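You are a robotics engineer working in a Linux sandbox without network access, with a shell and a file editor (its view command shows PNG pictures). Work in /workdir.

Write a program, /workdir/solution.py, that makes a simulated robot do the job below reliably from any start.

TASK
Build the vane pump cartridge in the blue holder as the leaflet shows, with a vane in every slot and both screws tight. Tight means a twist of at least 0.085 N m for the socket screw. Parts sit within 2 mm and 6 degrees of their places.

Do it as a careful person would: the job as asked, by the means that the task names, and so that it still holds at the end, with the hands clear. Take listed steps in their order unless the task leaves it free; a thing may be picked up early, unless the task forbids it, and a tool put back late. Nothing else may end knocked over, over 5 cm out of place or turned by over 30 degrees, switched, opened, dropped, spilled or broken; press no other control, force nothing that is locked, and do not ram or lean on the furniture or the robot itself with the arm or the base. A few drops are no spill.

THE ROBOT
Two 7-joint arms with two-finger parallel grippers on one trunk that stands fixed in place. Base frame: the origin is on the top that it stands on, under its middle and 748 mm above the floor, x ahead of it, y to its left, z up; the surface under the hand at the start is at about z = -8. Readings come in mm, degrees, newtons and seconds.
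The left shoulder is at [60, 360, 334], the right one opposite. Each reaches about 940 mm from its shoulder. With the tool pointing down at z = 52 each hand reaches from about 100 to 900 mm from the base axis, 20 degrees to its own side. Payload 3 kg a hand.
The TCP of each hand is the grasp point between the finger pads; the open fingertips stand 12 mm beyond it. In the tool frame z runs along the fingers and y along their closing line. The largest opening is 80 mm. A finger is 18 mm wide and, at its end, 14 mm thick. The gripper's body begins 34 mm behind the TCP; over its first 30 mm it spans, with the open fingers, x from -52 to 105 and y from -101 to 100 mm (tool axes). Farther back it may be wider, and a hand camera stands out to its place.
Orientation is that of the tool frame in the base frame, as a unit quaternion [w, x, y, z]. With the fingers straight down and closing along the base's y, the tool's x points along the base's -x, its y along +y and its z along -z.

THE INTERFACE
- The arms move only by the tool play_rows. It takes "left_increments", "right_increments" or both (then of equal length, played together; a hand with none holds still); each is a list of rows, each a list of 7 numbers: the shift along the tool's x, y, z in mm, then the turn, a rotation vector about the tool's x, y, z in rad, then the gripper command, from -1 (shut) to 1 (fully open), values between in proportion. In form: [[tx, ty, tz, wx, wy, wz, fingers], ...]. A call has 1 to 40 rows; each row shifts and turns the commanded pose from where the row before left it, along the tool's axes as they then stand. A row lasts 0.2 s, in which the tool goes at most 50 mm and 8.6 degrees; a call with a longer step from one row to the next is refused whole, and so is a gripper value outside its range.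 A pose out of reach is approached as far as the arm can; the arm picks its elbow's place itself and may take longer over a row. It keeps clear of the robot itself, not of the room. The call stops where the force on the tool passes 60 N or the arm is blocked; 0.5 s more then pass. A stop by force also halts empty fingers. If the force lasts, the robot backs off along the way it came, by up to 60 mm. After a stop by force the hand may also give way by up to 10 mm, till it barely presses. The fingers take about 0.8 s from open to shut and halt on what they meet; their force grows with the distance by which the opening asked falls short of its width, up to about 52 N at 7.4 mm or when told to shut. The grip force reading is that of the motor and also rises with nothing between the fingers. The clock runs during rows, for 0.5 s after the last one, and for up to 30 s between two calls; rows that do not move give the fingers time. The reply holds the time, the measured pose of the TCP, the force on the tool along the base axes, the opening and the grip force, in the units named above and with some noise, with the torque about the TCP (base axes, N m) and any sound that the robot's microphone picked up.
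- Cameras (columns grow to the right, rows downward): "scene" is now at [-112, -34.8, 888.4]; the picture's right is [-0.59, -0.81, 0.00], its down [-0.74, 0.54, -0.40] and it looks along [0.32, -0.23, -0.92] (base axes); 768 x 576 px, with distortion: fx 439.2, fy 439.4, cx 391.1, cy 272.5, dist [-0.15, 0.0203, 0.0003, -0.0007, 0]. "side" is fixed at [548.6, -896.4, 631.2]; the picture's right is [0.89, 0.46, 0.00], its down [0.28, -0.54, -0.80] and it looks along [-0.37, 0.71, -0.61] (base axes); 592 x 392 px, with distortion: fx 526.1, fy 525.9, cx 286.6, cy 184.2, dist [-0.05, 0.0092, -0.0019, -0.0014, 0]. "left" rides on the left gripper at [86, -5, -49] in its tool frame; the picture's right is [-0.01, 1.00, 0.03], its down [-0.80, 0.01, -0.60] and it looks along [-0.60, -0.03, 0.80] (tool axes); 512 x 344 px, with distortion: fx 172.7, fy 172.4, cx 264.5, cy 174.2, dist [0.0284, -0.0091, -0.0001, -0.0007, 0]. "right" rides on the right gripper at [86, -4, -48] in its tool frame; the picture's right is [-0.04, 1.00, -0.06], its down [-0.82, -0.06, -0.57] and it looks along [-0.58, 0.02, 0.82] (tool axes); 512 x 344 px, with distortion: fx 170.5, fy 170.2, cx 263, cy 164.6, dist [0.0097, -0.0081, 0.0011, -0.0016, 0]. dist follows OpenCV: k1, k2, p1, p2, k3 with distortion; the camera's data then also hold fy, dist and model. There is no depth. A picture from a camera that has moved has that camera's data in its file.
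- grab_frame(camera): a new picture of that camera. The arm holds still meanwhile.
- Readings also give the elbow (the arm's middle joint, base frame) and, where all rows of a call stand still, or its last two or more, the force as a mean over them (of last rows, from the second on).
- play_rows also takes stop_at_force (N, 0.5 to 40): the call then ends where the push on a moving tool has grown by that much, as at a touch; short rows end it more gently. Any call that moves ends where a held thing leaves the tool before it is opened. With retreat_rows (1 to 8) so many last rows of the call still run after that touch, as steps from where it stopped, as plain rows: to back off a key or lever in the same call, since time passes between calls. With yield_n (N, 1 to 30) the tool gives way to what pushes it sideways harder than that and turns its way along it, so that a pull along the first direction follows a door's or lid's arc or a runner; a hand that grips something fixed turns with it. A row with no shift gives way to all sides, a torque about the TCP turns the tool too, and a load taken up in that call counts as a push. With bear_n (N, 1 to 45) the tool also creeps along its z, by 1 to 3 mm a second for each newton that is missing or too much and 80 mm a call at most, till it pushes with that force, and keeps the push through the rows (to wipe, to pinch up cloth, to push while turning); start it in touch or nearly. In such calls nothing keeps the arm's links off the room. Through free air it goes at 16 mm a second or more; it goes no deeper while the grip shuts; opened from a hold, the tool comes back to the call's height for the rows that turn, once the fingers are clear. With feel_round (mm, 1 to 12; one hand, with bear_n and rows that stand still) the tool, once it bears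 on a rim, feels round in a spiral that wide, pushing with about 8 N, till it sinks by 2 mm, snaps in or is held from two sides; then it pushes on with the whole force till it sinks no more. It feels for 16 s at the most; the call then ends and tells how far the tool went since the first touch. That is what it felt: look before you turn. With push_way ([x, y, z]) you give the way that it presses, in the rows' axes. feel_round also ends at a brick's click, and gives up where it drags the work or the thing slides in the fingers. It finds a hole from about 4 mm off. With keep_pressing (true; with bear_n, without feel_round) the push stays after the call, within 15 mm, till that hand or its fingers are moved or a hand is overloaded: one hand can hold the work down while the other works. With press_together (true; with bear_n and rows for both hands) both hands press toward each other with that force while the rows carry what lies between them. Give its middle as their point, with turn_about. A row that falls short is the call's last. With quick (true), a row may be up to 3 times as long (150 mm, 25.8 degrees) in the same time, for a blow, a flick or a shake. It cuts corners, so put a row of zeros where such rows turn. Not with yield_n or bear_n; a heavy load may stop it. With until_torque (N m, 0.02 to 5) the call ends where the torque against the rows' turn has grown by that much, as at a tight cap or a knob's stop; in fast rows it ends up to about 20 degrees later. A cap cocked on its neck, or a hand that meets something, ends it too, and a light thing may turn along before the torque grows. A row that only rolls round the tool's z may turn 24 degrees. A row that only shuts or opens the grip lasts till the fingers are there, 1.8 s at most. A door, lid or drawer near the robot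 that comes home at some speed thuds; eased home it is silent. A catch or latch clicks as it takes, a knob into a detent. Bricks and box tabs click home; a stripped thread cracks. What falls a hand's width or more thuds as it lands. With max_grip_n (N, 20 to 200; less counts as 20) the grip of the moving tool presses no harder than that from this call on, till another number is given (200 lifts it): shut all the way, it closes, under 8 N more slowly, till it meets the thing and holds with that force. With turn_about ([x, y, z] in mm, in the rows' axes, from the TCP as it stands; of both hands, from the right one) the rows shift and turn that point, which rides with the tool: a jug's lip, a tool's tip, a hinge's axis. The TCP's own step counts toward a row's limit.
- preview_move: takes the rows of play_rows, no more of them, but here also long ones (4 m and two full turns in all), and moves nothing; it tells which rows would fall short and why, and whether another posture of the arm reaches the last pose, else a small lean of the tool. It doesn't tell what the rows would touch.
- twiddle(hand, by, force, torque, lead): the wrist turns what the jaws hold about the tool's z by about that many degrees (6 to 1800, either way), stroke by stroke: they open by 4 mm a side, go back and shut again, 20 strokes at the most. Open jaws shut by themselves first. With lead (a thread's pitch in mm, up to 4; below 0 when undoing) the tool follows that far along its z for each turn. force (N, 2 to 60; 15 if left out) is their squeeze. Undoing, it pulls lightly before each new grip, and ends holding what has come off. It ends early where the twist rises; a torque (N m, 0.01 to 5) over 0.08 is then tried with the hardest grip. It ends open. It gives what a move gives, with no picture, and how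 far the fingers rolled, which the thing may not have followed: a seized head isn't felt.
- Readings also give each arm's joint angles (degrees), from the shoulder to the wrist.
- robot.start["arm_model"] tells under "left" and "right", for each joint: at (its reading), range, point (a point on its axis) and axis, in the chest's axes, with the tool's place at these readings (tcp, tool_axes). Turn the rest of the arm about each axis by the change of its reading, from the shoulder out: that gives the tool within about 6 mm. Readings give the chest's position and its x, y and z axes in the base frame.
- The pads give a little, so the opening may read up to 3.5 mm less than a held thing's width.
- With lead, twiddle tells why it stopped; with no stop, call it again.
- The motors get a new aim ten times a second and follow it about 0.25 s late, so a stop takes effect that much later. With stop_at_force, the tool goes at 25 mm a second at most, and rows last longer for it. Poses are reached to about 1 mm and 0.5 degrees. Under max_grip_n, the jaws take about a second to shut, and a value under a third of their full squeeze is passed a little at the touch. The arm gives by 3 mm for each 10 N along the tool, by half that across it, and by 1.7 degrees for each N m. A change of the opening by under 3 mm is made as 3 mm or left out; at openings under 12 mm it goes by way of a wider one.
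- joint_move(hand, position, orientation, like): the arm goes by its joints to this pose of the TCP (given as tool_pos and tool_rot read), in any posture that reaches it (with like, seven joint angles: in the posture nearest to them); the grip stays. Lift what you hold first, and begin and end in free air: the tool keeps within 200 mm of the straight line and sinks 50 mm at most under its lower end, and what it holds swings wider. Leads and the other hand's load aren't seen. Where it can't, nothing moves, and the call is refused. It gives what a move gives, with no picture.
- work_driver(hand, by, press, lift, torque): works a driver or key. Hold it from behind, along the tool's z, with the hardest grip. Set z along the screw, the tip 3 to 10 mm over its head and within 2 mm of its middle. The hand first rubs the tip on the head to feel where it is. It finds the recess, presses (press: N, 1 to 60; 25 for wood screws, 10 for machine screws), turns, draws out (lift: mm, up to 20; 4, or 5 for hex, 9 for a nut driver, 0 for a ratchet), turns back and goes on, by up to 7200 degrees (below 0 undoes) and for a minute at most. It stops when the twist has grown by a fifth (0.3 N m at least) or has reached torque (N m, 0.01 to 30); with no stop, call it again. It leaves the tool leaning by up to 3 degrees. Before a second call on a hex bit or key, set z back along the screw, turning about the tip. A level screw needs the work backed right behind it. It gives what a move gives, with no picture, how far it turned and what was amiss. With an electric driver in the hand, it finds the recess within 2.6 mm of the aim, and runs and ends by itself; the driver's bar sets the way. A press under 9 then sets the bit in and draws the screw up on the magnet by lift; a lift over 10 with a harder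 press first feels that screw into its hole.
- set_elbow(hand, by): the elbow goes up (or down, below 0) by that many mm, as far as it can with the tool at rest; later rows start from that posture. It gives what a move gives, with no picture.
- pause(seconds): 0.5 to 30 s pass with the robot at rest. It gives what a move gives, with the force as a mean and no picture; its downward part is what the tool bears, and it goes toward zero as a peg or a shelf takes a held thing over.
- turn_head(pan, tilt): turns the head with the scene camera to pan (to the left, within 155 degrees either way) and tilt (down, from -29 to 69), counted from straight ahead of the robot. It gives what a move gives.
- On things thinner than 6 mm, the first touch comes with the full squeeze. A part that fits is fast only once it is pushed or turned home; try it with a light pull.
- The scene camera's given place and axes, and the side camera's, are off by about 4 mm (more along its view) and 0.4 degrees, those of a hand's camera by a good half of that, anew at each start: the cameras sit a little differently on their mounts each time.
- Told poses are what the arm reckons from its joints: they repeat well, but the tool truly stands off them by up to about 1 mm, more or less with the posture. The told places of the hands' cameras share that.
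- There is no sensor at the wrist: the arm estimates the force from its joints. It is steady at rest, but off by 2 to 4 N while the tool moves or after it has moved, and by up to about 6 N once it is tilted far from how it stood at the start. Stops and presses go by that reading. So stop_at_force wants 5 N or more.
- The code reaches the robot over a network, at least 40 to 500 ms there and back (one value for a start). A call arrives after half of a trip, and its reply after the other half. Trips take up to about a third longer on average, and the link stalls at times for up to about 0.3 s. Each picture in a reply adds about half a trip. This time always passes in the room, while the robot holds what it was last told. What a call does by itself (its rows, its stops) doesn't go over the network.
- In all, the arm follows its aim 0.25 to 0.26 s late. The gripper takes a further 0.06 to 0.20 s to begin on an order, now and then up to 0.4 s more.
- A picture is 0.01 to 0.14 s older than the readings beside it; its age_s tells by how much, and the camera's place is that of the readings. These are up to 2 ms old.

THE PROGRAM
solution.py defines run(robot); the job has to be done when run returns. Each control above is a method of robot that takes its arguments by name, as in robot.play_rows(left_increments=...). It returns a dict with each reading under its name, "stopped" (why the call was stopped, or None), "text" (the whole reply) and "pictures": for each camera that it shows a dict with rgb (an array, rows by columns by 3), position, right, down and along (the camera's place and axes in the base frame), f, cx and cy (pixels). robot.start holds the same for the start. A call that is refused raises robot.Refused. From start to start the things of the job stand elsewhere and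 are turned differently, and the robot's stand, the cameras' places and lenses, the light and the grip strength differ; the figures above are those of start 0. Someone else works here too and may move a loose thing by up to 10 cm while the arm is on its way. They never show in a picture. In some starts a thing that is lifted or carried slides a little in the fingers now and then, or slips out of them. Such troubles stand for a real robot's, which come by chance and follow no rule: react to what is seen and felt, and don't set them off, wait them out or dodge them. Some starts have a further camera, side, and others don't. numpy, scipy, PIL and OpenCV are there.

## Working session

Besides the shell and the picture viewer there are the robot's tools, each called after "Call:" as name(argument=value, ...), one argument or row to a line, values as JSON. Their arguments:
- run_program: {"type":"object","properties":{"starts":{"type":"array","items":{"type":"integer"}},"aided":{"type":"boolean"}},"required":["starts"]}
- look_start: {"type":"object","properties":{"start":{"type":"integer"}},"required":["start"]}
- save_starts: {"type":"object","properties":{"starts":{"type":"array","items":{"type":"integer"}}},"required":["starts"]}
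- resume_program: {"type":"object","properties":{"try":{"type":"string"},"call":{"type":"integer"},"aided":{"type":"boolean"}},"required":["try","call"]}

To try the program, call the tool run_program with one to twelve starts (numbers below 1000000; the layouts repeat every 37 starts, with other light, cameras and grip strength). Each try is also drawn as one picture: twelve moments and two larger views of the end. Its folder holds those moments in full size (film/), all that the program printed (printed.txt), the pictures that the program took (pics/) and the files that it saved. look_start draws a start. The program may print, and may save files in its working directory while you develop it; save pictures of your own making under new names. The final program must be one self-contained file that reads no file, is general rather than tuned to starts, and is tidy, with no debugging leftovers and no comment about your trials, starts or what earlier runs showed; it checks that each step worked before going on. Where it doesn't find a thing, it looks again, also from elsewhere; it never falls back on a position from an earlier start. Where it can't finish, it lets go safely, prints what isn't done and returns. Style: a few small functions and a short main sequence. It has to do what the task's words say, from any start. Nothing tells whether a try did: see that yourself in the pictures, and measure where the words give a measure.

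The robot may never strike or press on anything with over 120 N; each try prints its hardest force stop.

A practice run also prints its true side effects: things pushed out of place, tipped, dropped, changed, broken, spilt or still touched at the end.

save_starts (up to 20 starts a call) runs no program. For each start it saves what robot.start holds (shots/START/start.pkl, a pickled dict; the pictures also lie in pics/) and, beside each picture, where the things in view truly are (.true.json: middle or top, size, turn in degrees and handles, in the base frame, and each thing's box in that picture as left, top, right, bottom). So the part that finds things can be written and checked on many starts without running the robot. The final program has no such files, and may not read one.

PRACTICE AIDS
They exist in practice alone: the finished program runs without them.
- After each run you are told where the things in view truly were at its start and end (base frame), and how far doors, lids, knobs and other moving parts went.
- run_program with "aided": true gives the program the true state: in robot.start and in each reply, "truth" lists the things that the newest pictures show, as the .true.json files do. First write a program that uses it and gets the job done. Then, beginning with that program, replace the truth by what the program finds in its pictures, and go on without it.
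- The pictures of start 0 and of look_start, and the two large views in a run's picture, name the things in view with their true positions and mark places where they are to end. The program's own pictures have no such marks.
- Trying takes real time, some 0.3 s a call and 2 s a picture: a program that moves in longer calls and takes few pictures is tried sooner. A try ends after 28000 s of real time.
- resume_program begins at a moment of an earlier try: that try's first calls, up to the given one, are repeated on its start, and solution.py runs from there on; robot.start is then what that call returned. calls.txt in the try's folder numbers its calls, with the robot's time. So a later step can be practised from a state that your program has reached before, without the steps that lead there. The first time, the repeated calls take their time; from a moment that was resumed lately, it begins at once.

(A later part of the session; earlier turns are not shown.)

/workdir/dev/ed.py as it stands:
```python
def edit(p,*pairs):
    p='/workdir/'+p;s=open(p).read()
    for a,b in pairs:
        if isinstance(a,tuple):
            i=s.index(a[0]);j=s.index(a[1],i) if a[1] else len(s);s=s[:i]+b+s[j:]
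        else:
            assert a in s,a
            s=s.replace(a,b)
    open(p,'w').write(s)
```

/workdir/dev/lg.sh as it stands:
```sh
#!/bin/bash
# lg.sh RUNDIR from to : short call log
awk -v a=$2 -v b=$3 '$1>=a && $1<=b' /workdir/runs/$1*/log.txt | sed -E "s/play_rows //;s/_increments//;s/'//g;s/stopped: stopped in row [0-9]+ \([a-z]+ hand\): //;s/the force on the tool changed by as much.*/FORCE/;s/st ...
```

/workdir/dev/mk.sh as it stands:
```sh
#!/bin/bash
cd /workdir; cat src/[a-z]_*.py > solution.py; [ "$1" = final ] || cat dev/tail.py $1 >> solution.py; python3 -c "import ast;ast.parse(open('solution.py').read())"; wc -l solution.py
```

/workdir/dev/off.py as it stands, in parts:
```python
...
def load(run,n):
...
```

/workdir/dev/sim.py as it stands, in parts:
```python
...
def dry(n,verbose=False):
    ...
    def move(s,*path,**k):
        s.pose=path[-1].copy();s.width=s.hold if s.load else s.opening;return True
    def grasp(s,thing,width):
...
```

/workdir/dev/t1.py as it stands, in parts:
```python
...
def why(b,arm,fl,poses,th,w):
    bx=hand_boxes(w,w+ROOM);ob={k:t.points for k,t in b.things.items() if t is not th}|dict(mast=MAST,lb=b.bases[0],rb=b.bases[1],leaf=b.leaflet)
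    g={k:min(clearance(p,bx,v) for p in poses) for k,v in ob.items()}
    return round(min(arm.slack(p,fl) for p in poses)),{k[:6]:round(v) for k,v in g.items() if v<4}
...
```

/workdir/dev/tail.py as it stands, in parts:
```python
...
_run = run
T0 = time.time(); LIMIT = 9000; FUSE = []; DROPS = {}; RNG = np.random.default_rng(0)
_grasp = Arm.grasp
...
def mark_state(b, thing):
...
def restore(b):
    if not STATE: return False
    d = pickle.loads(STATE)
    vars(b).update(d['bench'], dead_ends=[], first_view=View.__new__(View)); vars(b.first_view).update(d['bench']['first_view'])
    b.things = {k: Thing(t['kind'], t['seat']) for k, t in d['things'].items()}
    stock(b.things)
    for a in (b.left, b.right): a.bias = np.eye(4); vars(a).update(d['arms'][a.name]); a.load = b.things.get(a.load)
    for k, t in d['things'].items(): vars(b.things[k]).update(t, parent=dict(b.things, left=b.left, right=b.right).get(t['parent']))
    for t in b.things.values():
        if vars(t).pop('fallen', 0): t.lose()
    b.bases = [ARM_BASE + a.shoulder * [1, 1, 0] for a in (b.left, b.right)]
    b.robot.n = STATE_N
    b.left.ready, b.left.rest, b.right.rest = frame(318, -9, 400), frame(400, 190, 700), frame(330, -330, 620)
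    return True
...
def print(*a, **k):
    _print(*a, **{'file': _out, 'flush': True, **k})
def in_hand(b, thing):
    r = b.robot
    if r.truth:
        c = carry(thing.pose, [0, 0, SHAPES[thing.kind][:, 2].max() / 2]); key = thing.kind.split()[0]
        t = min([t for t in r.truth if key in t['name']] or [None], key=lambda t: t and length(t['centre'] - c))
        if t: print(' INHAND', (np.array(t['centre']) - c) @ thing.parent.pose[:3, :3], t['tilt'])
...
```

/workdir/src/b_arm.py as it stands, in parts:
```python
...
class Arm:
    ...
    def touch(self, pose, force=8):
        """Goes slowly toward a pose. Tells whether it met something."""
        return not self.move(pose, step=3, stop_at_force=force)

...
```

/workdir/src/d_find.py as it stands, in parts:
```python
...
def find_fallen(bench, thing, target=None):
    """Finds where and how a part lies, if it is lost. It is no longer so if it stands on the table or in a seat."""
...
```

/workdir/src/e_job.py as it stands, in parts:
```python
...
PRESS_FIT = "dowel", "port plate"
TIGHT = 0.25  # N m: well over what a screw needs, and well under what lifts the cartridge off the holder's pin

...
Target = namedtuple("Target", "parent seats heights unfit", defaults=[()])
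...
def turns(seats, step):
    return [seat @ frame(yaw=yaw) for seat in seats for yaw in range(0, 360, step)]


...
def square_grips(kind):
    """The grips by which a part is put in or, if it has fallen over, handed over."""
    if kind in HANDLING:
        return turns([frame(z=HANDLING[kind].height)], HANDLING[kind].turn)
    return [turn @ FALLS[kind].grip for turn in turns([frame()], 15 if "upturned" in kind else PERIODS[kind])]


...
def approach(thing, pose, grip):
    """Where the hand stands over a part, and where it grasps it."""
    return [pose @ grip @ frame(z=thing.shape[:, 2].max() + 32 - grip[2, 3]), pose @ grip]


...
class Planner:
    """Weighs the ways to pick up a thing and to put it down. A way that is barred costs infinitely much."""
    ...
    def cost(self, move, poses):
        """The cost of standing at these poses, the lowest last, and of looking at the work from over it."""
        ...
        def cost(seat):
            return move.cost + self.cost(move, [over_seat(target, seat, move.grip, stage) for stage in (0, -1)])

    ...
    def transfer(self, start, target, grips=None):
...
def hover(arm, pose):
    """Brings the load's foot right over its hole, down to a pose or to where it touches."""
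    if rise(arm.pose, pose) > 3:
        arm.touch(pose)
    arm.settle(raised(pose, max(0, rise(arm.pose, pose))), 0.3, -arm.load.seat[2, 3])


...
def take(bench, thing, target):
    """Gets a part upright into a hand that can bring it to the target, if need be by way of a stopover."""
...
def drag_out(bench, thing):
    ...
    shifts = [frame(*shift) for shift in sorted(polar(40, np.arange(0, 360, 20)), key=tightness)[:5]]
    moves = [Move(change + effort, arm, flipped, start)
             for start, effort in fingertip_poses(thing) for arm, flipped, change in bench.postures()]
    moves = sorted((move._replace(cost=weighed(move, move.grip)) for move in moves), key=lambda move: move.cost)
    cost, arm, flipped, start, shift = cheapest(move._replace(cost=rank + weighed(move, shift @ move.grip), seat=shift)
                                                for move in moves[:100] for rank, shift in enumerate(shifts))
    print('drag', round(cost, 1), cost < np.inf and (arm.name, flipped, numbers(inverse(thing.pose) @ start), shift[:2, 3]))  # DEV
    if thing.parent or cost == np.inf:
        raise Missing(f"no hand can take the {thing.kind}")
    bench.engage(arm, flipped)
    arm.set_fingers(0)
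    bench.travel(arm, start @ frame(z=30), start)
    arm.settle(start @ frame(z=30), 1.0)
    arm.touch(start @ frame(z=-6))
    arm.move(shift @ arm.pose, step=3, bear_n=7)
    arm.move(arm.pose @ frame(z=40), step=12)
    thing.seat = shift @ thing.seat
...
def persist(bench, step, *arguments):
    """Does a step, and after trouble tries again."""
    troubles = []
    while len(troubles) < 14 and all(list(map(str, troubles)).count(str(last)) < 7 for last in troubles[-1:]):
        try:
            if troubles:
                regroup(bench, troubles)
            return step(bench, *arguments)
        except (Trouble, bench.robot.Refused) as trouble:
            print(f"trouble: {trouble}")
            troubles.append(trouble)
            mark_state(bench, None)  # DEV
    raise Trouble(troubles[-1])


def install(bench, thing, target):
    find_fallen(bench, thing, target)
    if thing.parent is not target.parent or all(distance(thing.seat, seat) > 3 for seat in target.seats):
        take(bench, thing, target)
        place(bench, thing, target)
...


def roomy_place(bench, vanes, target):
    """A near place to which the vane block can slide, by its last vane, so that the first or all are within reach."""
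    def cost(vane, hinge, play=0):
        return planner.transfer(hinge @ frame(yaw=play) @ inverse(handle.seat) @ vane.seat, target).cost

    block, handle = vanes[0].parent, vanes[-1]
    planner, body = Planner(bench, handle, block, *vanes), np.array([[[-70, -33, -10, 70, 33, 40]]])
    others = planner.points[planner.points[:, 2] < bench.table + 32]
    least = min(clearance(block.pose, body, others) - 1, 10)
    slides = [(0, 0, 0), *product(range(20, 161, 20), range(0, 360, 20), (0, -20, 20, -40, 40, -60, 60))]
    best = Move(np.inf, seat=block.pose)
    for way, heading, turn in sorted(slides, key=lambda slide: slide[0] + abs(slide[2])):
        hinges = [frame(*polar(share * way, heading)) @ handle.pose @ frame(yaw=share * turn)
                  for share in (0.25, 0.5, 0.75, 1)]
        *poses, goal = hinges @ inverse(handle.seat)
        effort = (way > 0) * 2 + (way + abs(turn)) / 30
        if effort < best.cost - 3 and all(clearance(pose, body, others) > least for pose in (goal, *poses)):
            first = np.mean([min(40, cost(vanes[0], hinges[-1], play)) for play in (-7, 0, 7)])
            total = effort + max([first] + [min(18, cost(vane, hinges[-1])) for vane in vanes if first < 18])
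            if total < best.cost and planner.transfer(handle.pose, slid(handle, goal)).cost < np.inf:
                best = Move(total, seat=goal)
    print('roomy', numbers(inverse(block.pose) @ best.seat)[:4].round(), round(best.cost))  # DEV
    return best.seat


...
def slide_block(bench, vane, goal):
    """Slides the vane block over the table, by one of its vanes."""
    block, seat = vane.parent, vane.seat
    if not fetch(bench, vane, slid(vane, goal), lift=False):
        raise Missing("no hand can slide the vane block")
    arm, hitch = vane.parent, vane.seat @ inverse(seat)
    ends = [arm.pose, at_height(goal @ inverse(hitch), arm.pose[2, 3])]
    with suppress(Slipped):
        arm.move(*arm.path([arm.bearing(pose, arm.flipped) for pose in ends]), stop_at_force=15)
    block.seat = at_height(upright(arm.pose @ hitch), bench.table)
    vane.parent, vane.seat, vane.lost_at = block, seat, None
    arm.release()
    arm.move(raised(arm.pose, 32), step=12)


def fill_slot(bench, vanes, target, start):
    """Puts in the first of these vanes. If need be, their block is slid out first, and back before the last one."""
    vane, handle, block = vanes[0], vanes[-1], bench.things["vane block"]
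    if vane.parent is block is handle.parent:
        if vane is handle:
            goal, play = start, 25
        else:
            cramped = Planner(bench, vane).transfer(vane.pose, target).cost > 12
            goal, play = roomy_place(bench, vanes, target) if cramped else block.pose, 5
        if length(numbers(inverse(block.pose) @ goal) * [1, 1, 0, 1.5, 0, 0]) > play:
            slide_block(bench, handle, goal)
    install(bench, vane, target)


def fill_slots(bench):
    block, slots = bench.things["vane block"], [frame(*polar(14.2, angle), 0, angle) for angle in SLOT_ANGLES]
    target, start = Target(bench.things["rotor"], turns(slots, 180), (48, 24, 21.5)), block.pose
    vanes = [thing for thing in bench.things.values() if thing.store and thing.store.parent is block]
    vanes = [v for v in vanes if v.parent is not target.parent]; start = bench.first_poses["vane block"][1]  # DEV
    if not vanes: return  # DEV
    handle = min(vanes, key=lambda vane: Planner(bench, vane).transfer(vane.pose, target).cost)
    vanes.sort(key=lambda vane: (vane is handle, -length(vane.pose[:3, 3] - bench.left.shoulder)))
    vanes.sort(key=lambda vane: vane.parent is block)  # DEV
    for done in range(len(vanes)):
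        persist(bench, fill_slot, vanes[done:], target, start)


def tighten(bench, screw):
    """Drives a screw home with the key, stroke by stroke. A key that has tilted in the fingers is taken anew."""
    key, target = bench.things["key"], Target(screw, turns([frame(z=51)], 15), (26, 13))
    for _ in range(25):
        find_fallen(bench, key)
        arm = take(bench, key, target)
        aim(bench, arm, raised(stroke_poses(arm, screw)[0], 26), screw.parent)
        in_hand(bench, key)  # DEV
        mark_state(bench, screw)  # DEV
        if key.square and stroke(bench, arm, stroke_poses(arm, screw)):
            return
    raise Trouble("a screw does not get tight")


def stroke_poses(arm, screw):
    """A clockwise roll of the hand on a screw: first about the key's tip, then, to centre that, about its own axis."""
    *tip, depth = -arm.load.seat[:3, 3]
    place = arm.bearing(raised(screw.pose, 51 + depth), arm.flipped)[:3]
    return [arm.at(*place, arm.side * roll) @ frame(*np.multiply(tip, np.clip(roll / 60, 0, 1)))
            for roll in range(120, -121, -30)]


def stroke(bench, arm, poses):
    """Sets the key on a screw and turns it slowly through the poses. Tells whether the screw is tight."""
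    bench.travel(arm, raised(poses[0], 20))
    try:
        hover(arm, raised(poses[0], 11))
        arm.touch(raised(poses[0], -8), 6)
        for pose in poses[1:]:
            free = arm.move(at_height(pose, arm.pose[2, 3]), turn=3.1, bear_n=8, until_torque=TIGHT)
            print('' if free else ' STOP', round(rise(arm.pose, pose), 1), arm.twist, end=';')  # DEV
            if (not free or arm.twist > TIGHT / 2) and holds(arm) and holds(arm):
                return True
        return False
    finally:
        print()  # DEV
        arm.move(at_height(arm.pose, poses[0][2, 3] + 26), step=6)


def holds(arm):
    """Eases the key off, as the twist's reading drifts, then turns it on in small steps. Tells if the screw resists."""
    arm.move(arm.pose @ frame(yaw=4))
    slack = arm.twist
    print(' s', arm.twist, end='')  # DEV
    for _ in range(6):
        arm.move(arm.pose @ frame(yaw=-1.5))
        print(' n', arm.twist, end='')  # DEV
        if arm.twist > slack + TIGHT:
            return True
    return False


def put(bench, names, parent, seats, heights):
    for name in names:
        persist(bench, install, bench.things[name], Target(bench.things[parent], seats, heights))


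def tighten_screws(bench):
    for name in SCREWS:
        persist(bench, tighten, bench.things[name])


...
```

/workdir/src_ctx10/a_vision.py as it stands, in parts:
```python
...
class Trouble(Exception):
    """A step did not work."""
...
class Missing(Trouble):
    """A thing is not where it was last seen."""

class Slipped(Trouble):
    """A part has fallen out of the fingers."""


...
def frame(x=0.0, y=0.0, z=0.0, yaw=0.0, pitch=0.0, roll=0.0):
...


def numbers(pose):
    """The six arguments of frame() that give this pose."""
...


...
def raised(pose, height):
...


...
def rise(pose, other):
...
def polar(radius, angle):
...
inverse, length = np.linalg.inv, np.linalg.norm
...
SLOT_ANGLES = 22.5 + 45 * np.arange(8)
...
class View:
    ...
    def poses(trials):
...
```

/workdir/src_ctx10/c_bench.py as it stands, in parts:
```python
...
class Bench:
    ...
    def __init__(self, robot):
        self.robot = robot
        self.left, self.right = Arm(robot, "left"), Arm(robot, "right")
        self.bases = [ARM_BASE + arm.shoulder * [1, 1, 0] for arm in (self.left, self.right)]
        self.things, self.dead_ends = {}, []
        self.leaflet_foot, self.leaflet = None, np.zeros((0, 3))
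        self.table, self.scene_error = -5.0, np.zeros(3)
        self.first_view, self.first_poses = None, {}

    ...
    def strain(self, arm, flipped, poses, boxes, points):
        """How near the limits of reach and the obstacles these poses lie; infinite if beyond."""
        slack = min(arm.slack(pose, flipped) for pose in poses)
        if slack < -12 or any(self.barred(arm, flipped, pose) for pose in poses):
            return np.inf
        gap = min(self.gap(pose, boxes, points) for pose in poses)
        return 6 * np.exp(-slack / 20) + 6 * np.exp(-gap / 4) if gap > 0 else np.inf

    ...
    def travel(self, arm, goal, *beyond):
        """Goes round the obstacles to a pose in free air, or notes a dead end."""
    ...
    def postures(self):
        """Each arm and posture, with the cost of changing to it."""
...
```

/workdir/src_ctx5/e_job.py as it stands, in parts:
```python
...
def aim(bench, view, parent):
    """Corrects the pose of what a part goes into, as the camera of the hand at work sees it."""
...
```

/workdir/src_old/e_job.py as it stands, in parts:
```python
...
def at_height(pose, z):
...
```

```bash
cd /workdir/dev && cat > e1.py <<'EOF'
from ed import edit
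edit('src/e_job.py',
 (('def stroke(bench','def put(bench'), '''def stroke(bench, arm, poses):
    """Sets the key on a screw and turns it slowly through the poses. Tells whether the screw is tight."""
    bench.travel(arm, raised(poses[0], 20))
    try:
        hover(arm, raised(poses[0], 11))
        arm.touch(raised(poses[0], -8), 6)
        for pose in poses[1:]:
            free = arm.move(at_height(pose, arm.pose[2, 3]), turn=3.1, bear_n=8, until_torque=TIGHT)
            print('' if free else ' STOP', round(rise(arm.pose, pose), 1), arm.twist, end=';')  # DEV
            arm.move(arm.pose @ EASED_OFF, bear_n=8)
            if not free and all(resists(arm) for _ in range(6)):
                return True
        return False
    finally:
        print()  # DEV
        arm.move(at_height(arm.pose, poses[0][2, 3] + 26), step=6)


def resists(arm):
    """Turns the key on in small steps and eases it off. Tells if the twist rose. Noise may feign that now and then."""
    slack = arm.twist
    print(' s', arm.twist, end='')  # DEV
    for _ in range(7):
        if arm.twist < slack + TIGHT:
            arm.move(arm.pose @ frame(yaw=-1.5))
            print(' n', arm.twist, end='')  # DEV
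    risen = arm.twist >= slack + TIGHT
    arm.move(arm.pose @ EASED_OFF)
    return risen


'''),
 ('range(120, -121, -30)','range(120, -121, -60)'),
 ('np.multiply(tip, np.clip(roll / 60, 0, 1))','np.multiply(tip, roll > 0)'),
 (('TIGHT = 0.25','\n'),'''TIGHT = 0.27  # N m: well over what a screw needs, and well under what turns the cartridge off the holder's pin
EASED_OFF = frame(yaw=5)'''))
edit('dev/sim.py',('holds=','resists='))
EOF
python3 e1.py; cd ..; sed -n '/plan vane/,$p' runs/057_start168/out.txt | grep -v "mark" | sed -E 's/ +/ /g' | cut -c1-170; grep -B2 -m1 "plan vane" runs/057_start168/out.txt | head -2 | cut -c1-100
```

```text
plan vane 8.7 ('left', False, [0.0, 0.0, 180.0, 0.0])
#174 locate vane block 0.66 0.82 moved [ 5. -1.2 -0.4 -0. ]
 held 2.0 [ 0.7 -0. 0.1 0.3]
 INHAND [-1.4 -0.7 0.6] 0
 down 0.1690308509457033 [-0. 0.3 19.3 -0.4]
 TRUE 194 [-0.5 1.4] 0.4 0
plan vane 11.8 ('left', False, [0.0, 0.0, 180.0, 0.0])
plan vane inf False
plan vane 23.5 ('right', True, [0.0, 0.0, 180.0, 0.0])
plan vane inf False
drag 6.0 ('left', False, array([ -5.2, -0.6, 36.8, -179.9, -10.8, 0. ]), array([ 30.6, -25.7]))
trouble: no hand can take the vane
survey {'vane ': (0.68, 206, -270, -55), 'pin b': (0.58, 356, -236, -89), 'press': (0.54, 300, 88, -10)}
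plan vane 10.9 ('left', False, [0.0, 0.0, 180.0, 0.0])
plan vane inf False
plan vane 21.8 ('right', True, [0.0, 0.0, 180.0, 0.0])
trouble: the right hand was stopped on its way to [ 201. -295. 51.]
trouble: the right hand was stopped on its way to [ 23. -567. 130.]
survey {'vane ': (0.68, 206, -270, -55), 'pin b': (0.59, 356, -236, -89), 'press': (0.54, 300, 88, -10)}
survey {'vane ': (0.68, 206, -270, -55), 'pin b': (0.59, 356, -236, -89), 'press': (0.56, 302, 88, -10)}
survey {'vane ': (0.68, 206, -270, -55), 'pin b': (0.62, 356, -238, -89), 'press': (0.56, 302, 88, -10)}
#276survey {'vane ': (0.68, 206, -270, -55), 'pin b': (0.62, 356, -238, -89), 'press': (0.56, 302, 88, -10)}
#279survey {'vane ': (0.68, 206, -270, -55), 'pin b': (0.63, 362, -242, -90), 'press': (0.56, 302, 88, -10)}
#283survey {'vane ': (0.68, 206, -270, -55), 'pin b': (0.63, 362, -242, -90), 'press': (0.56, 302, 88, -10)}
#286survey {'vane ': (0.74, 206, -274, -55), 'pin b': (0.63, 362, -242, -90), 'press': (0.56, 302, 88, -10)}
roomy [11. 17. 0. -0.] 11
plan vane 9.5 ('left', False, [0.0, 0.0, 180.0, 0.0])
#294 locate vane block 0.69 0.81 moved [ 0.3 0.9 -0.1 0. ]
 held 2.0 [-0.5 -0.1 0.8 -0.1]
plan vane 8.7 ('left', False, [0.0, 0.0, 180.0, 0.0])
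#306 locate vane block 0.7 0.82 moved [ 2. -4.3 0. 4.9]
 held 2.0 [ 0.1 -0.1 -0.2 -0.1]
 INHAND [-0.8 0.3 0.2] 0
 down 0.1690308509457033 [-0.3 0.4 19.6 0.1]
 TRUE 323 [0.1 0.2] 0.4 0
EXC roomy_place:1687 < fill_slot:1718 < persist:1650 < fill_slots:1734 < run:1831 < run:1902 OverflowError('cannot convert float infinity to integer')
calls 323 cpu 59
 mark cam ring 0.67 [0.2 0.1 0.4]
 TRUE 170 [-0.5  0.5] 0.4 0
```

View /workdir/runs/057_start168/film.png

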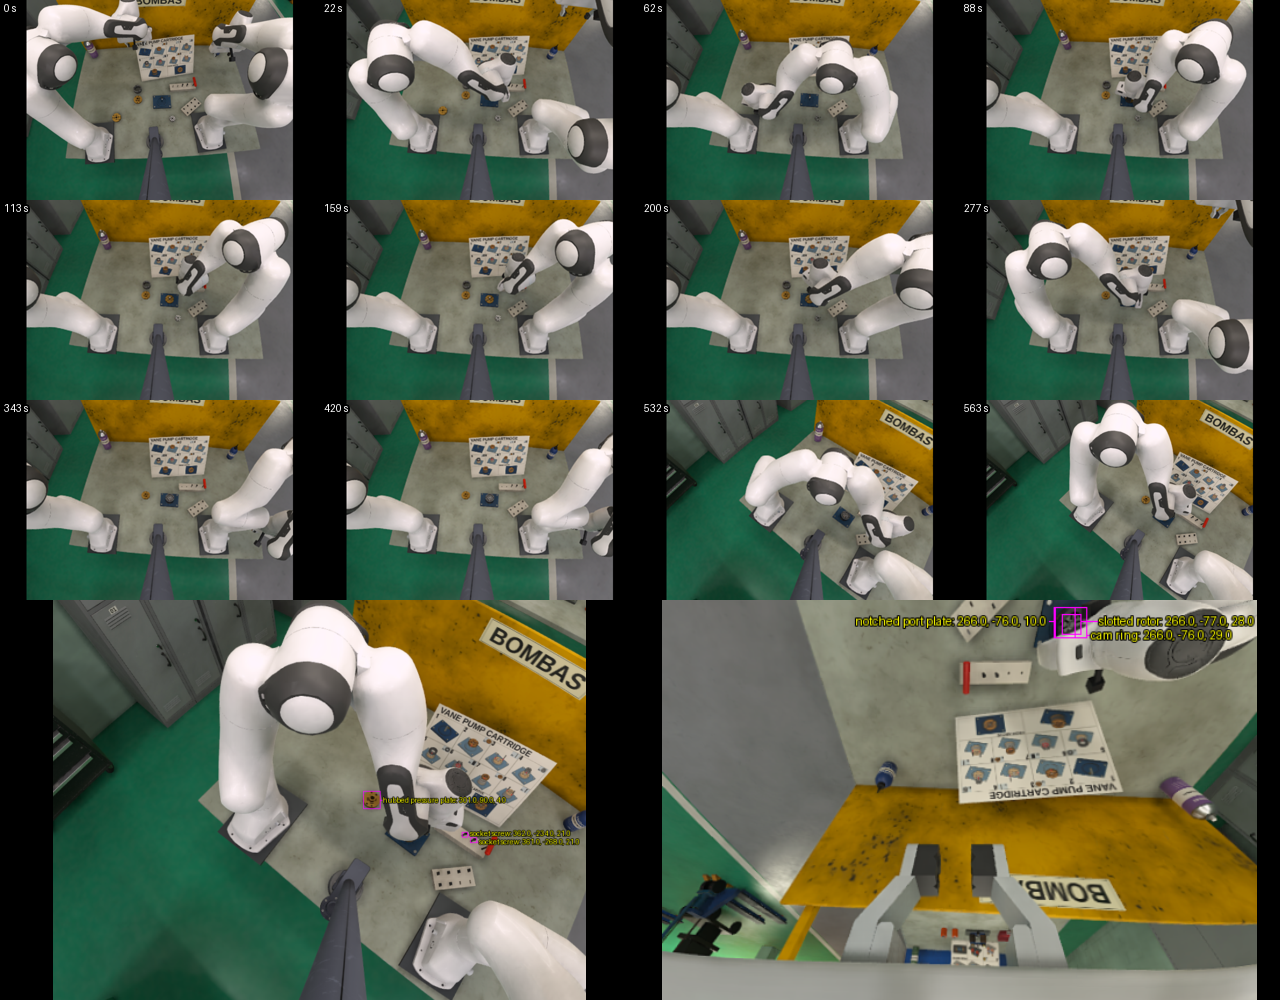

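```bash
cd /workdir && awk '$1>=195 && $1<=325' runs/057_start168/log.txt | grep preview | grep -v "every row is in reach" | sed -E 's/.*\} //' | cut -c1-260 | awk 'NR%9==1' | head -8; dev/lg.sh 057_start168 236 262 j | grep -v preview | cut -c1-250; cat dev/t1.py | head -20; ls runs/057_start168/s0*
```

```text
left hand would fall short: row 11 (row 11: the arm would meet the robot's body; short by 6.0 mm and 2.0 degrees; no clear posture reaches the last pose from here; it does with the tool turned by [-15.0, 3.0, 0.0] degrees about the base axes)
left hand would fall short: row 21 (row 21: the arm would meet the robot's body; short by 9.0 mm and 7.0 degrees; no clear posture reaches the last pose from here; it does with the tool turned by [-15.0, 3.0, 0.0] degrees about the base axes)
right hand would fall short: row 21 (row 21: the arm would meet the robot's body; short by 4.0 mm and 1.0 degrees; no clear posture reaches the last pose from here; it does with the tool turned by [12.0, 8.0, 0.0] degrees about the base axes)
left hand would fall short: row 34 (row 34: the arm would meet the robot's body; short by 4.0 mm and 0.0 degrees; no clear posture reaches the last pose from here; it does with the tool turned by [-15.0, 3.0, 0.0] degrees about the base axes)
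246 382.4 {left: 3} [317.7, -9.5, 399.8] [0.8, -0.7, 0.5] 14.9 [29.9, -21.1, 22.3, 129.1, 8.3, 70.6, 48.0] {} 
247 385.2 {left: 9} [399.4, 189.5, 701.6] [-0.5, -0.2, 0.4] 14.9 [21.3, -17.0, 3.7, 79.9, 1.2, 116.9, 25.3] {} 
248 387.0 {right: 5} [378.6, -300.5, 398.9] [0.8, -0.4, -1.3] 14.9 [-10.3, -44.8, 16.6, 146.8, 11.6, 77.6, -1.1] {} 
250 393.1 {right: 24} [0.2, -691.9, 198.9] [2.9, -2.0, -0.6] 14.9 [-58.6, -32.5, -47.7, 163.7, -33.7, 45.1, -65.9] {} 
251 394.6 set_elbow {hand: right, by: 200} [0.7, -691.9, 198.7] [1.3, -0.1, -0.8] 14.9 [-72.1, -27.2, -32.4, 164.8, -21.4, 41.1, -74.7] {right hand out of reach, approached as far as the arm can: row 1} 
252 399.2 joint_move {hand: right, position: [23.33388268994463, -566.7096281325637, 130.0], orientation: [5.914589856893348e-17, 0.2588190451025207, 0.9659258262890682, -1.584809575715882e-17], like: [-112, 0,
255 410.4 {right: 40} [224.6, -301.7, 60.1] [1.9, 0.5, 0.2] 14.9 [56.3, 10.8, -50.1, 166.5, -141.3, -10.6, -68.2] {stopped: "stopped in row 40 (right hand): the arm was blocked (arm near the robots body)
256 412.0 {right: 4} [225.4, -300.9, 89.5] [1.4, 0.3, -1.7] 14.9 [87.0, 6.9, -73.3, 164.2, -161.2, -16.7, -40.9] {right hand out of reach, approached as far as the arm can: "row 4 (row 4: the arm would meet the
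258 420.3 {right: 36} [38.6, -573.0, 131.5] [1.9, -1.5, 1.7] 14.9 [-2.7, 22.1, -106.7, 162.9, -136.8, -31.1, 41.5] {right hand out of reach, approached as far as the arm can: "row 33 (row 33: the arm would meet
260 422.8 {right: 6} [23.2, -566.3, 130.4] [1.6, -0.8, -0.3] 14.9 [-6.8, 23.5, -107.7, 164.2, -134.6, -31.5, 53.3] {} 
261 427.1 joint_move {hand: right, position: [0.7596195932436913, -694.7346360241506, 200.0], orientation: [6.099933241728101e-17, 0.08715574274765815, 0.9961946980917454, -5.336750069161485e-18], like: [-100, 
exec(open('/workdir/dev/off.py').read())
def why(b,arm,fl,poses,th,w):
    bx=hand_boxes(w,w+ROOM);ob={k:t.points for k,t in b.things.items() if t is not th}|dict(mast=MAST,lb=b.bases[0],rb=b.bases[1],leaf=b.leaflet)
    g={k:min(clearance(p,bx,v) for p in poses) for k,v in ob.items()}
    return round(min(arm.slack(p,fl) for p in poses)),{k[:6]:round(v) for k,v in g.items() if v<4}
if __name__=='__main__':
  b=load('045_start41',165);T=b.things;r=T['rotor']
  print({k[:7]:numbers(T[k].pose)[[0,1,3]].round().tolist() for k in ON_TABLE})
  res=[]
  for g in any_grips(r):
    for arm,fl,_ in b.postures():
        s,gp=why(b,arm,fl,approach(r,r.pose,g),r,37)
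        res.append((min([s+12,*gp.values()]),arm.name,fl,numbers(r.pose@g)[3:5].round().tolist(),s,gp))
  for x in sorted(res,key=lambda x:-x[0])[:6]: print(x)
  b=load('045_start65',341);T=b.things
  print({k[:7]:numbers(T[k].pose)[[0,1,3]].round().tolist() for k in ON_TABLE},numbers(b.leaflet_foot)[:4])
  for i in range(1,9):
    v=T[f'vane {i}'];print(i,v.pose[:2,3].round(),*[(arm.name[0],int(fl),*why(b,arm,fl,approach(v,v.pose,g),v,3)) for g in square_grips('vane') for arm,fl,_ in b.postures() if arm.slack(v.pose@g,fl)>-25 and not fl])
runs/057_start168/s0033.pkl
runs/057_start168/s0062.pkl
runs/057_start168/s0093.pkl
runs/057_start168/s0121.pkl
runs/057_start168/s0146.pkl
runs/057_start168/s0170.pkl
runs/057_start168/s0194.pkl
runs/057_start168/s0222.pkl
runs/057_start168/s0255.pkl
runs/057_start168/s0258.pkl
runs/057_start168/s0323.pkl
```

```bash
cd /workdir/dev && cat > t3.py <<'EOF'
from t1 import *
for n in (170,323):
    b=load('057_start168',n);T=b.things
    slots=[frame(*polar(14.2, angle), 0, angle) for angle in SLOT_ANGLES];tg=Target(T["rotor"], turns(slots, 180), (48, 24, 21.5))
    for i in range(1,9):
        v=T[f'vane {i}']
        if v.parent is T['vane block']: print(i,v.pose[:2,3].round(),round(Planner(b,v).transfer(v.pose,tg).cost,1),*[(arm.name[0],int(fl),*why(b,arm,fl,approach(v,v.pose,g),v,3)) for g in square_grips('vane') for arm,fl,_ in b.postures() if arm.slack(v.pose@g,fl)>-25 and not fl])
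    print(b.right.joints)
EOF
python3 t3.py
```

```text
1 [ 160. -234.] 8.8 ('l', 0, 70, {})
2 [ 180. -264.] 11.0 ('l', 0, 71, {'rb': 1})
3 [ 200. -294.] 10.4 ('l', 0, 72, {'rb': 2})
4 [ 220. -324.] 8.7 ('l', 0, 73, {})
5 [ 189. -214.] 8.8 ('l', 0, 73, {})
6 [ 210. -244.] 8.7 ('l', 0, 74, {})
7 [ 230. -274.] 8.7 ('l', 0, 75, {})
8 [ 250. -303.] 8.7 ('l', 0, 76, {})
[-13.0, -43.8, 9.4, 113.3, 7.0, 109.9, -3.8]
1 [ 176. -247.] 8.8 ('l', 0, 71, {})
2 [ 198. -275.] 8.8 ('l', 0, 72, {})
5 [ 204. -225.] 8.7 ('l', 0, 74, {})
6 [ 226. -253.] 8.7 ('l', 0, 75, {})
7 [ 249. -281.] inf ('l', 0, 76, {'key': -1})
8 [ 271. -309.] inf ('l', 0, 78, {'key': -1})
[3.1, -42.3, 1.8, 113.2, 1.1, 109.1, 4.9]
```

```bash
cd /workdir/dev && cat > e1.py <<'EOF'
from ed import edit
edit('src/e_job.py',
 ('''def roomy_place(bench, vanes, target):
    """A near place to which the vane block can slide, by its last vane, so that the first or all are within reach."""
''','''def roomy_place(bench, vanes, handle, target):
    """A near place to which the block can slide, so that its first and last vanes, or all, are within reach."""
'''),
 ('    block, handle = vanes[0].parent, vanes[-1]\n','''    def safe_cost(vane, hinge):
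        return np.mean([min(40, cost(vane, hinge, play)) for play in (-7, 0, 7)])

    block = handle.parent
'''),
 ('''            first = np.mean([min(40, cost(vanes[0], hinges[-1], play)) for play in (-7, 0, 7)])
            total = effort + max([first] + [min(18, cost(vane, hinges[-1])) for vane in vanes if first < 18])
''','''            worst = safe_cost(vanes[0], hinges[-1])
            if effort + worst < best.cost:
                worst = max(worst, safe_cost(vanes[-1], hinges[-1]))
            total = effort + max([worst] + [min(18, cost(vane, hinges[-1])) for vane in vanes if worst < 18])
'''),
 ("round(), round(best.cost))","round(), np.round(best.cost))"),
 (('    vane, handle, block = vanes[0], vanes[-1], bench.things["vane block"]','def fill_slots'),'''    block = bench.things["vane block"]
    if all(vane.parent is block for vane in vanes):
        costs = [Planner(bench, vane).transfer(vane.pose, target).cost for vane in vanes]
        handle = vanes[np.argmin(costs)]
        goal, play = (start, 25) if len(vanes) == 1 else (block.pose, 5)
        if len(vanes) > 1 and max(costs[0], costs[-1]) > 12:
            goal = roomy_place(bench, vanes, handle, target)
        if length(numbers(inverse(block.pose) @ goal) * [1, 1, 0, 1.5, 0, 0]) > play:
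            slide_block(bench, handle, goal)
    install(bench, vanes[0], target)


'''),
 ('raise Missing("no hand can slide','raise Cramped("no hand can slide'),
 ('raise Missing(f"no hand can take','raise Cramped(f"no hand can take'),
 ('''        try:
            if troubles:
''','''        bench.leeway = min(6, 2 * sum(isinstance(trouble, Cramped) for trouble in troubles[1:]))
        try:
            if troubles:
'''))
edit('src/a_vision.py',('class Slipped(Trouble):','''class Cramped(Missing):
    """There seems to be no room for a hand at a thing."""


class Slipped(Trouble):'''))
edit('src/c_bench.py',('if gap > 0 else np.inf','if gap > -self.leeway else np.inf'),
 ('        self.things, self.dead_ends = {}, []\n','''        self.things, self.dead_ends = {}, []
        self.leeway = 0  # how far the boxes round a hand, which are generous, may reach into obstacles
'''))
edit('dev/tail.py',("vars(b).update(d['bench'], dead_ends=[],","vars(b).update(d['bench'], leeway=0, dead_ends=[],"))
EOF
python3 e1.py && cd .. && dev/mk.sh && cp /tmp/sim_a.txt /tmp/sim_a0.txt && cp /tmp/sim_b.txt /tmp/sim_b0.txt && dev/simall.sh "FAIL|trouble" 20;  cat /tmp/sim_a.txt /tmp/sim_b.txt | grep roomy | sed -E 's/ +/ /g;s/\. / /g' | cut -c1-150
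```

```text
1963 solution.py
0 174s LLL!roLLLRF~FFFFFFFL~!scRLL!keRL max (15.5, 'vane') roomy [-18.   9.   0.   0.] 14.0 trouble: a screw does not get tight FAIL a screw does not get tight
1 17s LLRLLLLLLLLLLLLLRRR max (9.3, 'vane') roomy [-66.  46.   0.  -0.] 12.0 trouble: a screw does not get tight FAIL a screw does not get tight
2 12s RRRRRLLLLLLLLLLLRRR max (8.8, 'port') roomy [18. 36.  0.  0.] 8.0 trouble: a screw does not get tight FAIL a screw does not get tight
3 7s LLLRLLLLLLLLLRRLR max (10.1, 'pressure') trouble: a screw does not get tight FAIL a screw does not get tight
4 22s RRR!roRRRLLLLLLLLLLLRLL max (11.1, 'rotor') roomy [ 36. -12.   0.  20.] 12.0 trouble: a screw does not get tight FAIL a screw does not get tight
5 6s LLLRLRRRRRRRLLLLR max (7.7, 'screw') trouble: a screw does not get tight FAIL a screw does not get tight
6 7s RRRRRLLLLLLLLRRLL max (7.3, 'pressure') trouble: a screw does not get tight FAIL a screw does not get tight
7 15s LLLLLRRRRRRLLRRLLLR max (11.4, 'port') roomy [ 18. -33.   0. -20.] 9.0 trouble: a screw does not get tight FAIL a screw does not get tight
8 8s RRRRRLLLLLLLLRRLL max (8.7, 'vane') trouble: a screw does not get tight FAIL a screw does not get tight
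9 9s LLL!roLLLRRRRRRRRLLLR max (10.4, 'vane') trouble: a screw does not get tight FAIL a screw does not get tight
10 13s RRRRRLLLLLLLLLLLRLL max (10.3, 'pressure') roomy [ 21. -39.   0.  40.] 8.0 trouble: a screw does not get tight FAIL a screw does not get tight
11 6s LLLLLRRRRLLLLLLLR max (8.9, 'vane') trouble: a screw does not get tight FAIL a screw does not get tight
12 12s LLLL!caRRRRRRRRLRLRLR max (8.7, 'cam') trouble: a screw does not get tight FAIL a screw does not get tight
13 6s RRRRRLLLLLLLLLRLL max (9.5, 'vane') trouble: a screw does not get tight FAIL a screw does not get tight
14 12s LLLLLLLLLLLLLLLRLLL max (10.1, 'vane') roomy [ -8. -36.   0. -20.] 9.0 trouble: a screw does not get tight FAIL a screw does not get tight
15 28s LLLLLRRRRRRRRRRLRLR max (11.8, 'vane') roomy [-46.  76.   0.  60.] 10.0 trouble: a screw does not get tight FAIL a screw does not get tight
16 13s LLLRRLLLLLLLLLLLRRR max (9.6, 'vane') roomy [58. -9.  0. 40.] 10.0 trouble: a screw does not get tight FAIL a screw does not get tight
17 15s LLLRRLLLLLLLLLLLRLL max (11.8, 'vane') roomy [-17. -54.   0. -20.] 10.0 trouble: a screw does not get tight FAIL a screw does not get tight
18 8s LLLLLLLLLLLLLLRRR max (10.8, 'vane') trouble: a screw does not get tight FAIL a screw does not get tight
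19 15s LLLLLLLLLLLLLLLLRLL max (7.7, 'port') roomy [35. -4.  0. 40.] 8.0 trouble: a screw does not get tight FAIL a screw does not get tight
0 174s LLL!roLLLRF~FFFFFFFL~!scRLL!keRL max (15.5, 'vane') roomy [-18 9 0 0.] 14.0 trouble: a screw does not get tight FAIL a screw does not get tight
1 17s LLRLLLLLLLLLLLLLRRR max (9.3, 'vane') roomy [-66 46 0 -0.] 12.0 trouble: a screw does not get tight FAIL a screw does not get tight
2 12s RRRRRLLLLLLLLLLLRRR max (8.8, 'port') roomy [18 36 0 0.] 8.0 trouble: a screw does not get tight FAIL a screw does not get tight
4 22s RRR!roRRRLLLLLLLLLLLRLL max (11.1, 'rotor') roomy [ 36 -12 0 20.] 12.0 trouble: a screw does not get tight FAIL a screw does not get tight
7 15s LLLLLRRRRRRLLRRLLLR max (11.4, 'port') roomy [ 18 -33 0 -20.] 9.0 trouble: a screw does not get tight FAIL a screw does not get tight
10 13s RRRRRLLLLLLLLLLLRLL max (10.3, 'pressure') roomy [ 21 -39 0 40.] 8.0 trouble: a screw does not get tight FAIL a screw does not get tight
14 12s LLLLLLLLLLLLLLLRLLL max (10.1, 'vane') roomy [ -8 -36 0 -20.] 9.0 trouble: a screw does not get tight FAIL a screw does not get tight
15 28s LLLLLRRRRRRRRRRLRLR max (11.8, 'vane') roomy [-46 76 0 60.] 10.0 trouble: a screw does not get tight FAIL a screw does not get tight
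16 13s LLLRRLLLLLLLLLLLRRR max (9.6, 'vane') roomy [58 -9 0 40.] 10.0 trouble: a screw does not get tight FAIL a screw does not get tight
17 15s LLLRRLLLLLLLLLLLRLL max (11.8, 'vane') roomy [-17 -54 0 -20.] 10.0 trouble: a screw does not get tight FAIL a screw does not get tight
19 15s LLLLLLLLLLLLLLLLRLL max (7.7, 'port') roomy [35 -4 0 40.] 8.0 trouble: a screw does not get tight FAIL a screw does not get tight
21 14s RRR!roRRRLLLLLLLLLLLRLL max (8.7, 'vane') roomy [10 -4 0 20.] 8.0 trouble: a screw does not get tight FAIL a screw does not get tight
22 48s LLL!roLLLLLLLLLLLLLLF~!scR~L!keRL max (26.8, 'screw') roomy [120 2 0 0.] 16.0 trouble: a screw does not get tight FAIL a screw does not get tig
23 24s LLLRRLLLLLLLLLLLRLL max (10.0, 'port') roomy [ 17 -22 0 20.] 11.0 trouble: a screw does not get tight FAIL a screw does not get tight
25 18s RLLLLLLLLLLLLLLLLLR max (9.5, 'vane') roomy [100 -7 0 0.] 12.0 trouble: a screw does not get tight FAIL a screw does not get tight
26 12s !poRRRRRRLLLLLLLLLLLRLL max (9.5, 'vane') roomy [ 3 -59 0 20.] 8.0 trouble: a screw does not get tight FAIL a screw does not get tight
27 17s LLLLLRRRRRLLLRLLRLR max (9.8, 'vane') roomy [ 20 11 0 -40.] 10.0 trouble: a screw does not get tight FAIL a screw does not get tight
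28 14s LLLLLLLLLLLLLLLLRLR max (17.2, 'screw') roomy [ 73 -33 0 -0.] 11.0 trouble: a screw does not get tight FAIL a screw does not get tight
30 13s LLLLLLLLLLLLLLLRLLL max (10.2, 'vane') roomy [ 44 29 0 -40.] 13.0 trouble: a screw does not get tight FAIL a screw does not get tight
31 8s LLLLLLLLLLLLLLLLLLL max (8.8, 'vane') roomy [-82 -33 0 20.] 13.0 trouble: a screw does not get tight FAIL a screw does not get tight
32 30s LLLLRRRRRLLLLRRLLLR max (9.3, 'vane') roomy [ 45 -62 0 -20.] 12.0 trouble: a screw does not get tight FAIL a screw does not get tight
35 15s LLLLRLLLLLLLLLLLRLL max (9.5, 'vane') roomy [ 14 -54 0 40.] 8.0 trouble: a screw does not get tight FAIL a screw does not get tight
36 11s RRRRRLLLLLLLLLLLLLL max (9.5, 'vane') roomy [ 21 -39 0 40.] 8.0 trouble: a screw does not get tight FAIL a screw does not get tight
```

```bash
cd /workdir/dev && cat > e1.py <<'EOF'
from ed import edit
edit('src/e_job.py',
 (('def tighten(bench, screw):','def stroke_poses'),'''def turn_screw(bench, screw):
    """Makes one stroke with the key, unless that has tilted in the fingers. Tells whether the screw is tight."""
    key = bench.things["key"]
    find_fallen(bench, key)
    arm = take(bench, key, Target(screw, turns([frame(z=51)], 15), (26, 13)))
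    aim(bench, arm, raised(stroke_poses(arm, screw)[0], 26), screw.parent)
    in_hand(bench, key)  # DEV
    mark_state(bench, screw)  # DEV
    return key.square and stroke(bench, arm, stroke_poses(arm, screw))


'''),
 ('''        persist(bench, tighten, bench.things[name])
''','''        if not any(persist(bench, turn_screw, bench.things[name]) for _ in range(35)):
            raise Trouble("a screw does not get tight")
'''))
edit('dev/sim.py',("s.opening;return True","s.opening;return 'until_torque' not in k"))
EOF
python3 e1.py && python3 sim.py 3 5 && cd .. && sed -i 's/LIMIT = 9000/LIMIT = 6600/' dev/tail.py && dev/mk.sh
```

```text
3 2s LLLRLLLLLLLLLRRLR max (10.1, 'pressure')
5 2s LLLRLRRRRRRRLLLLR max (7.7, 'screw')
1961 solution.py
```

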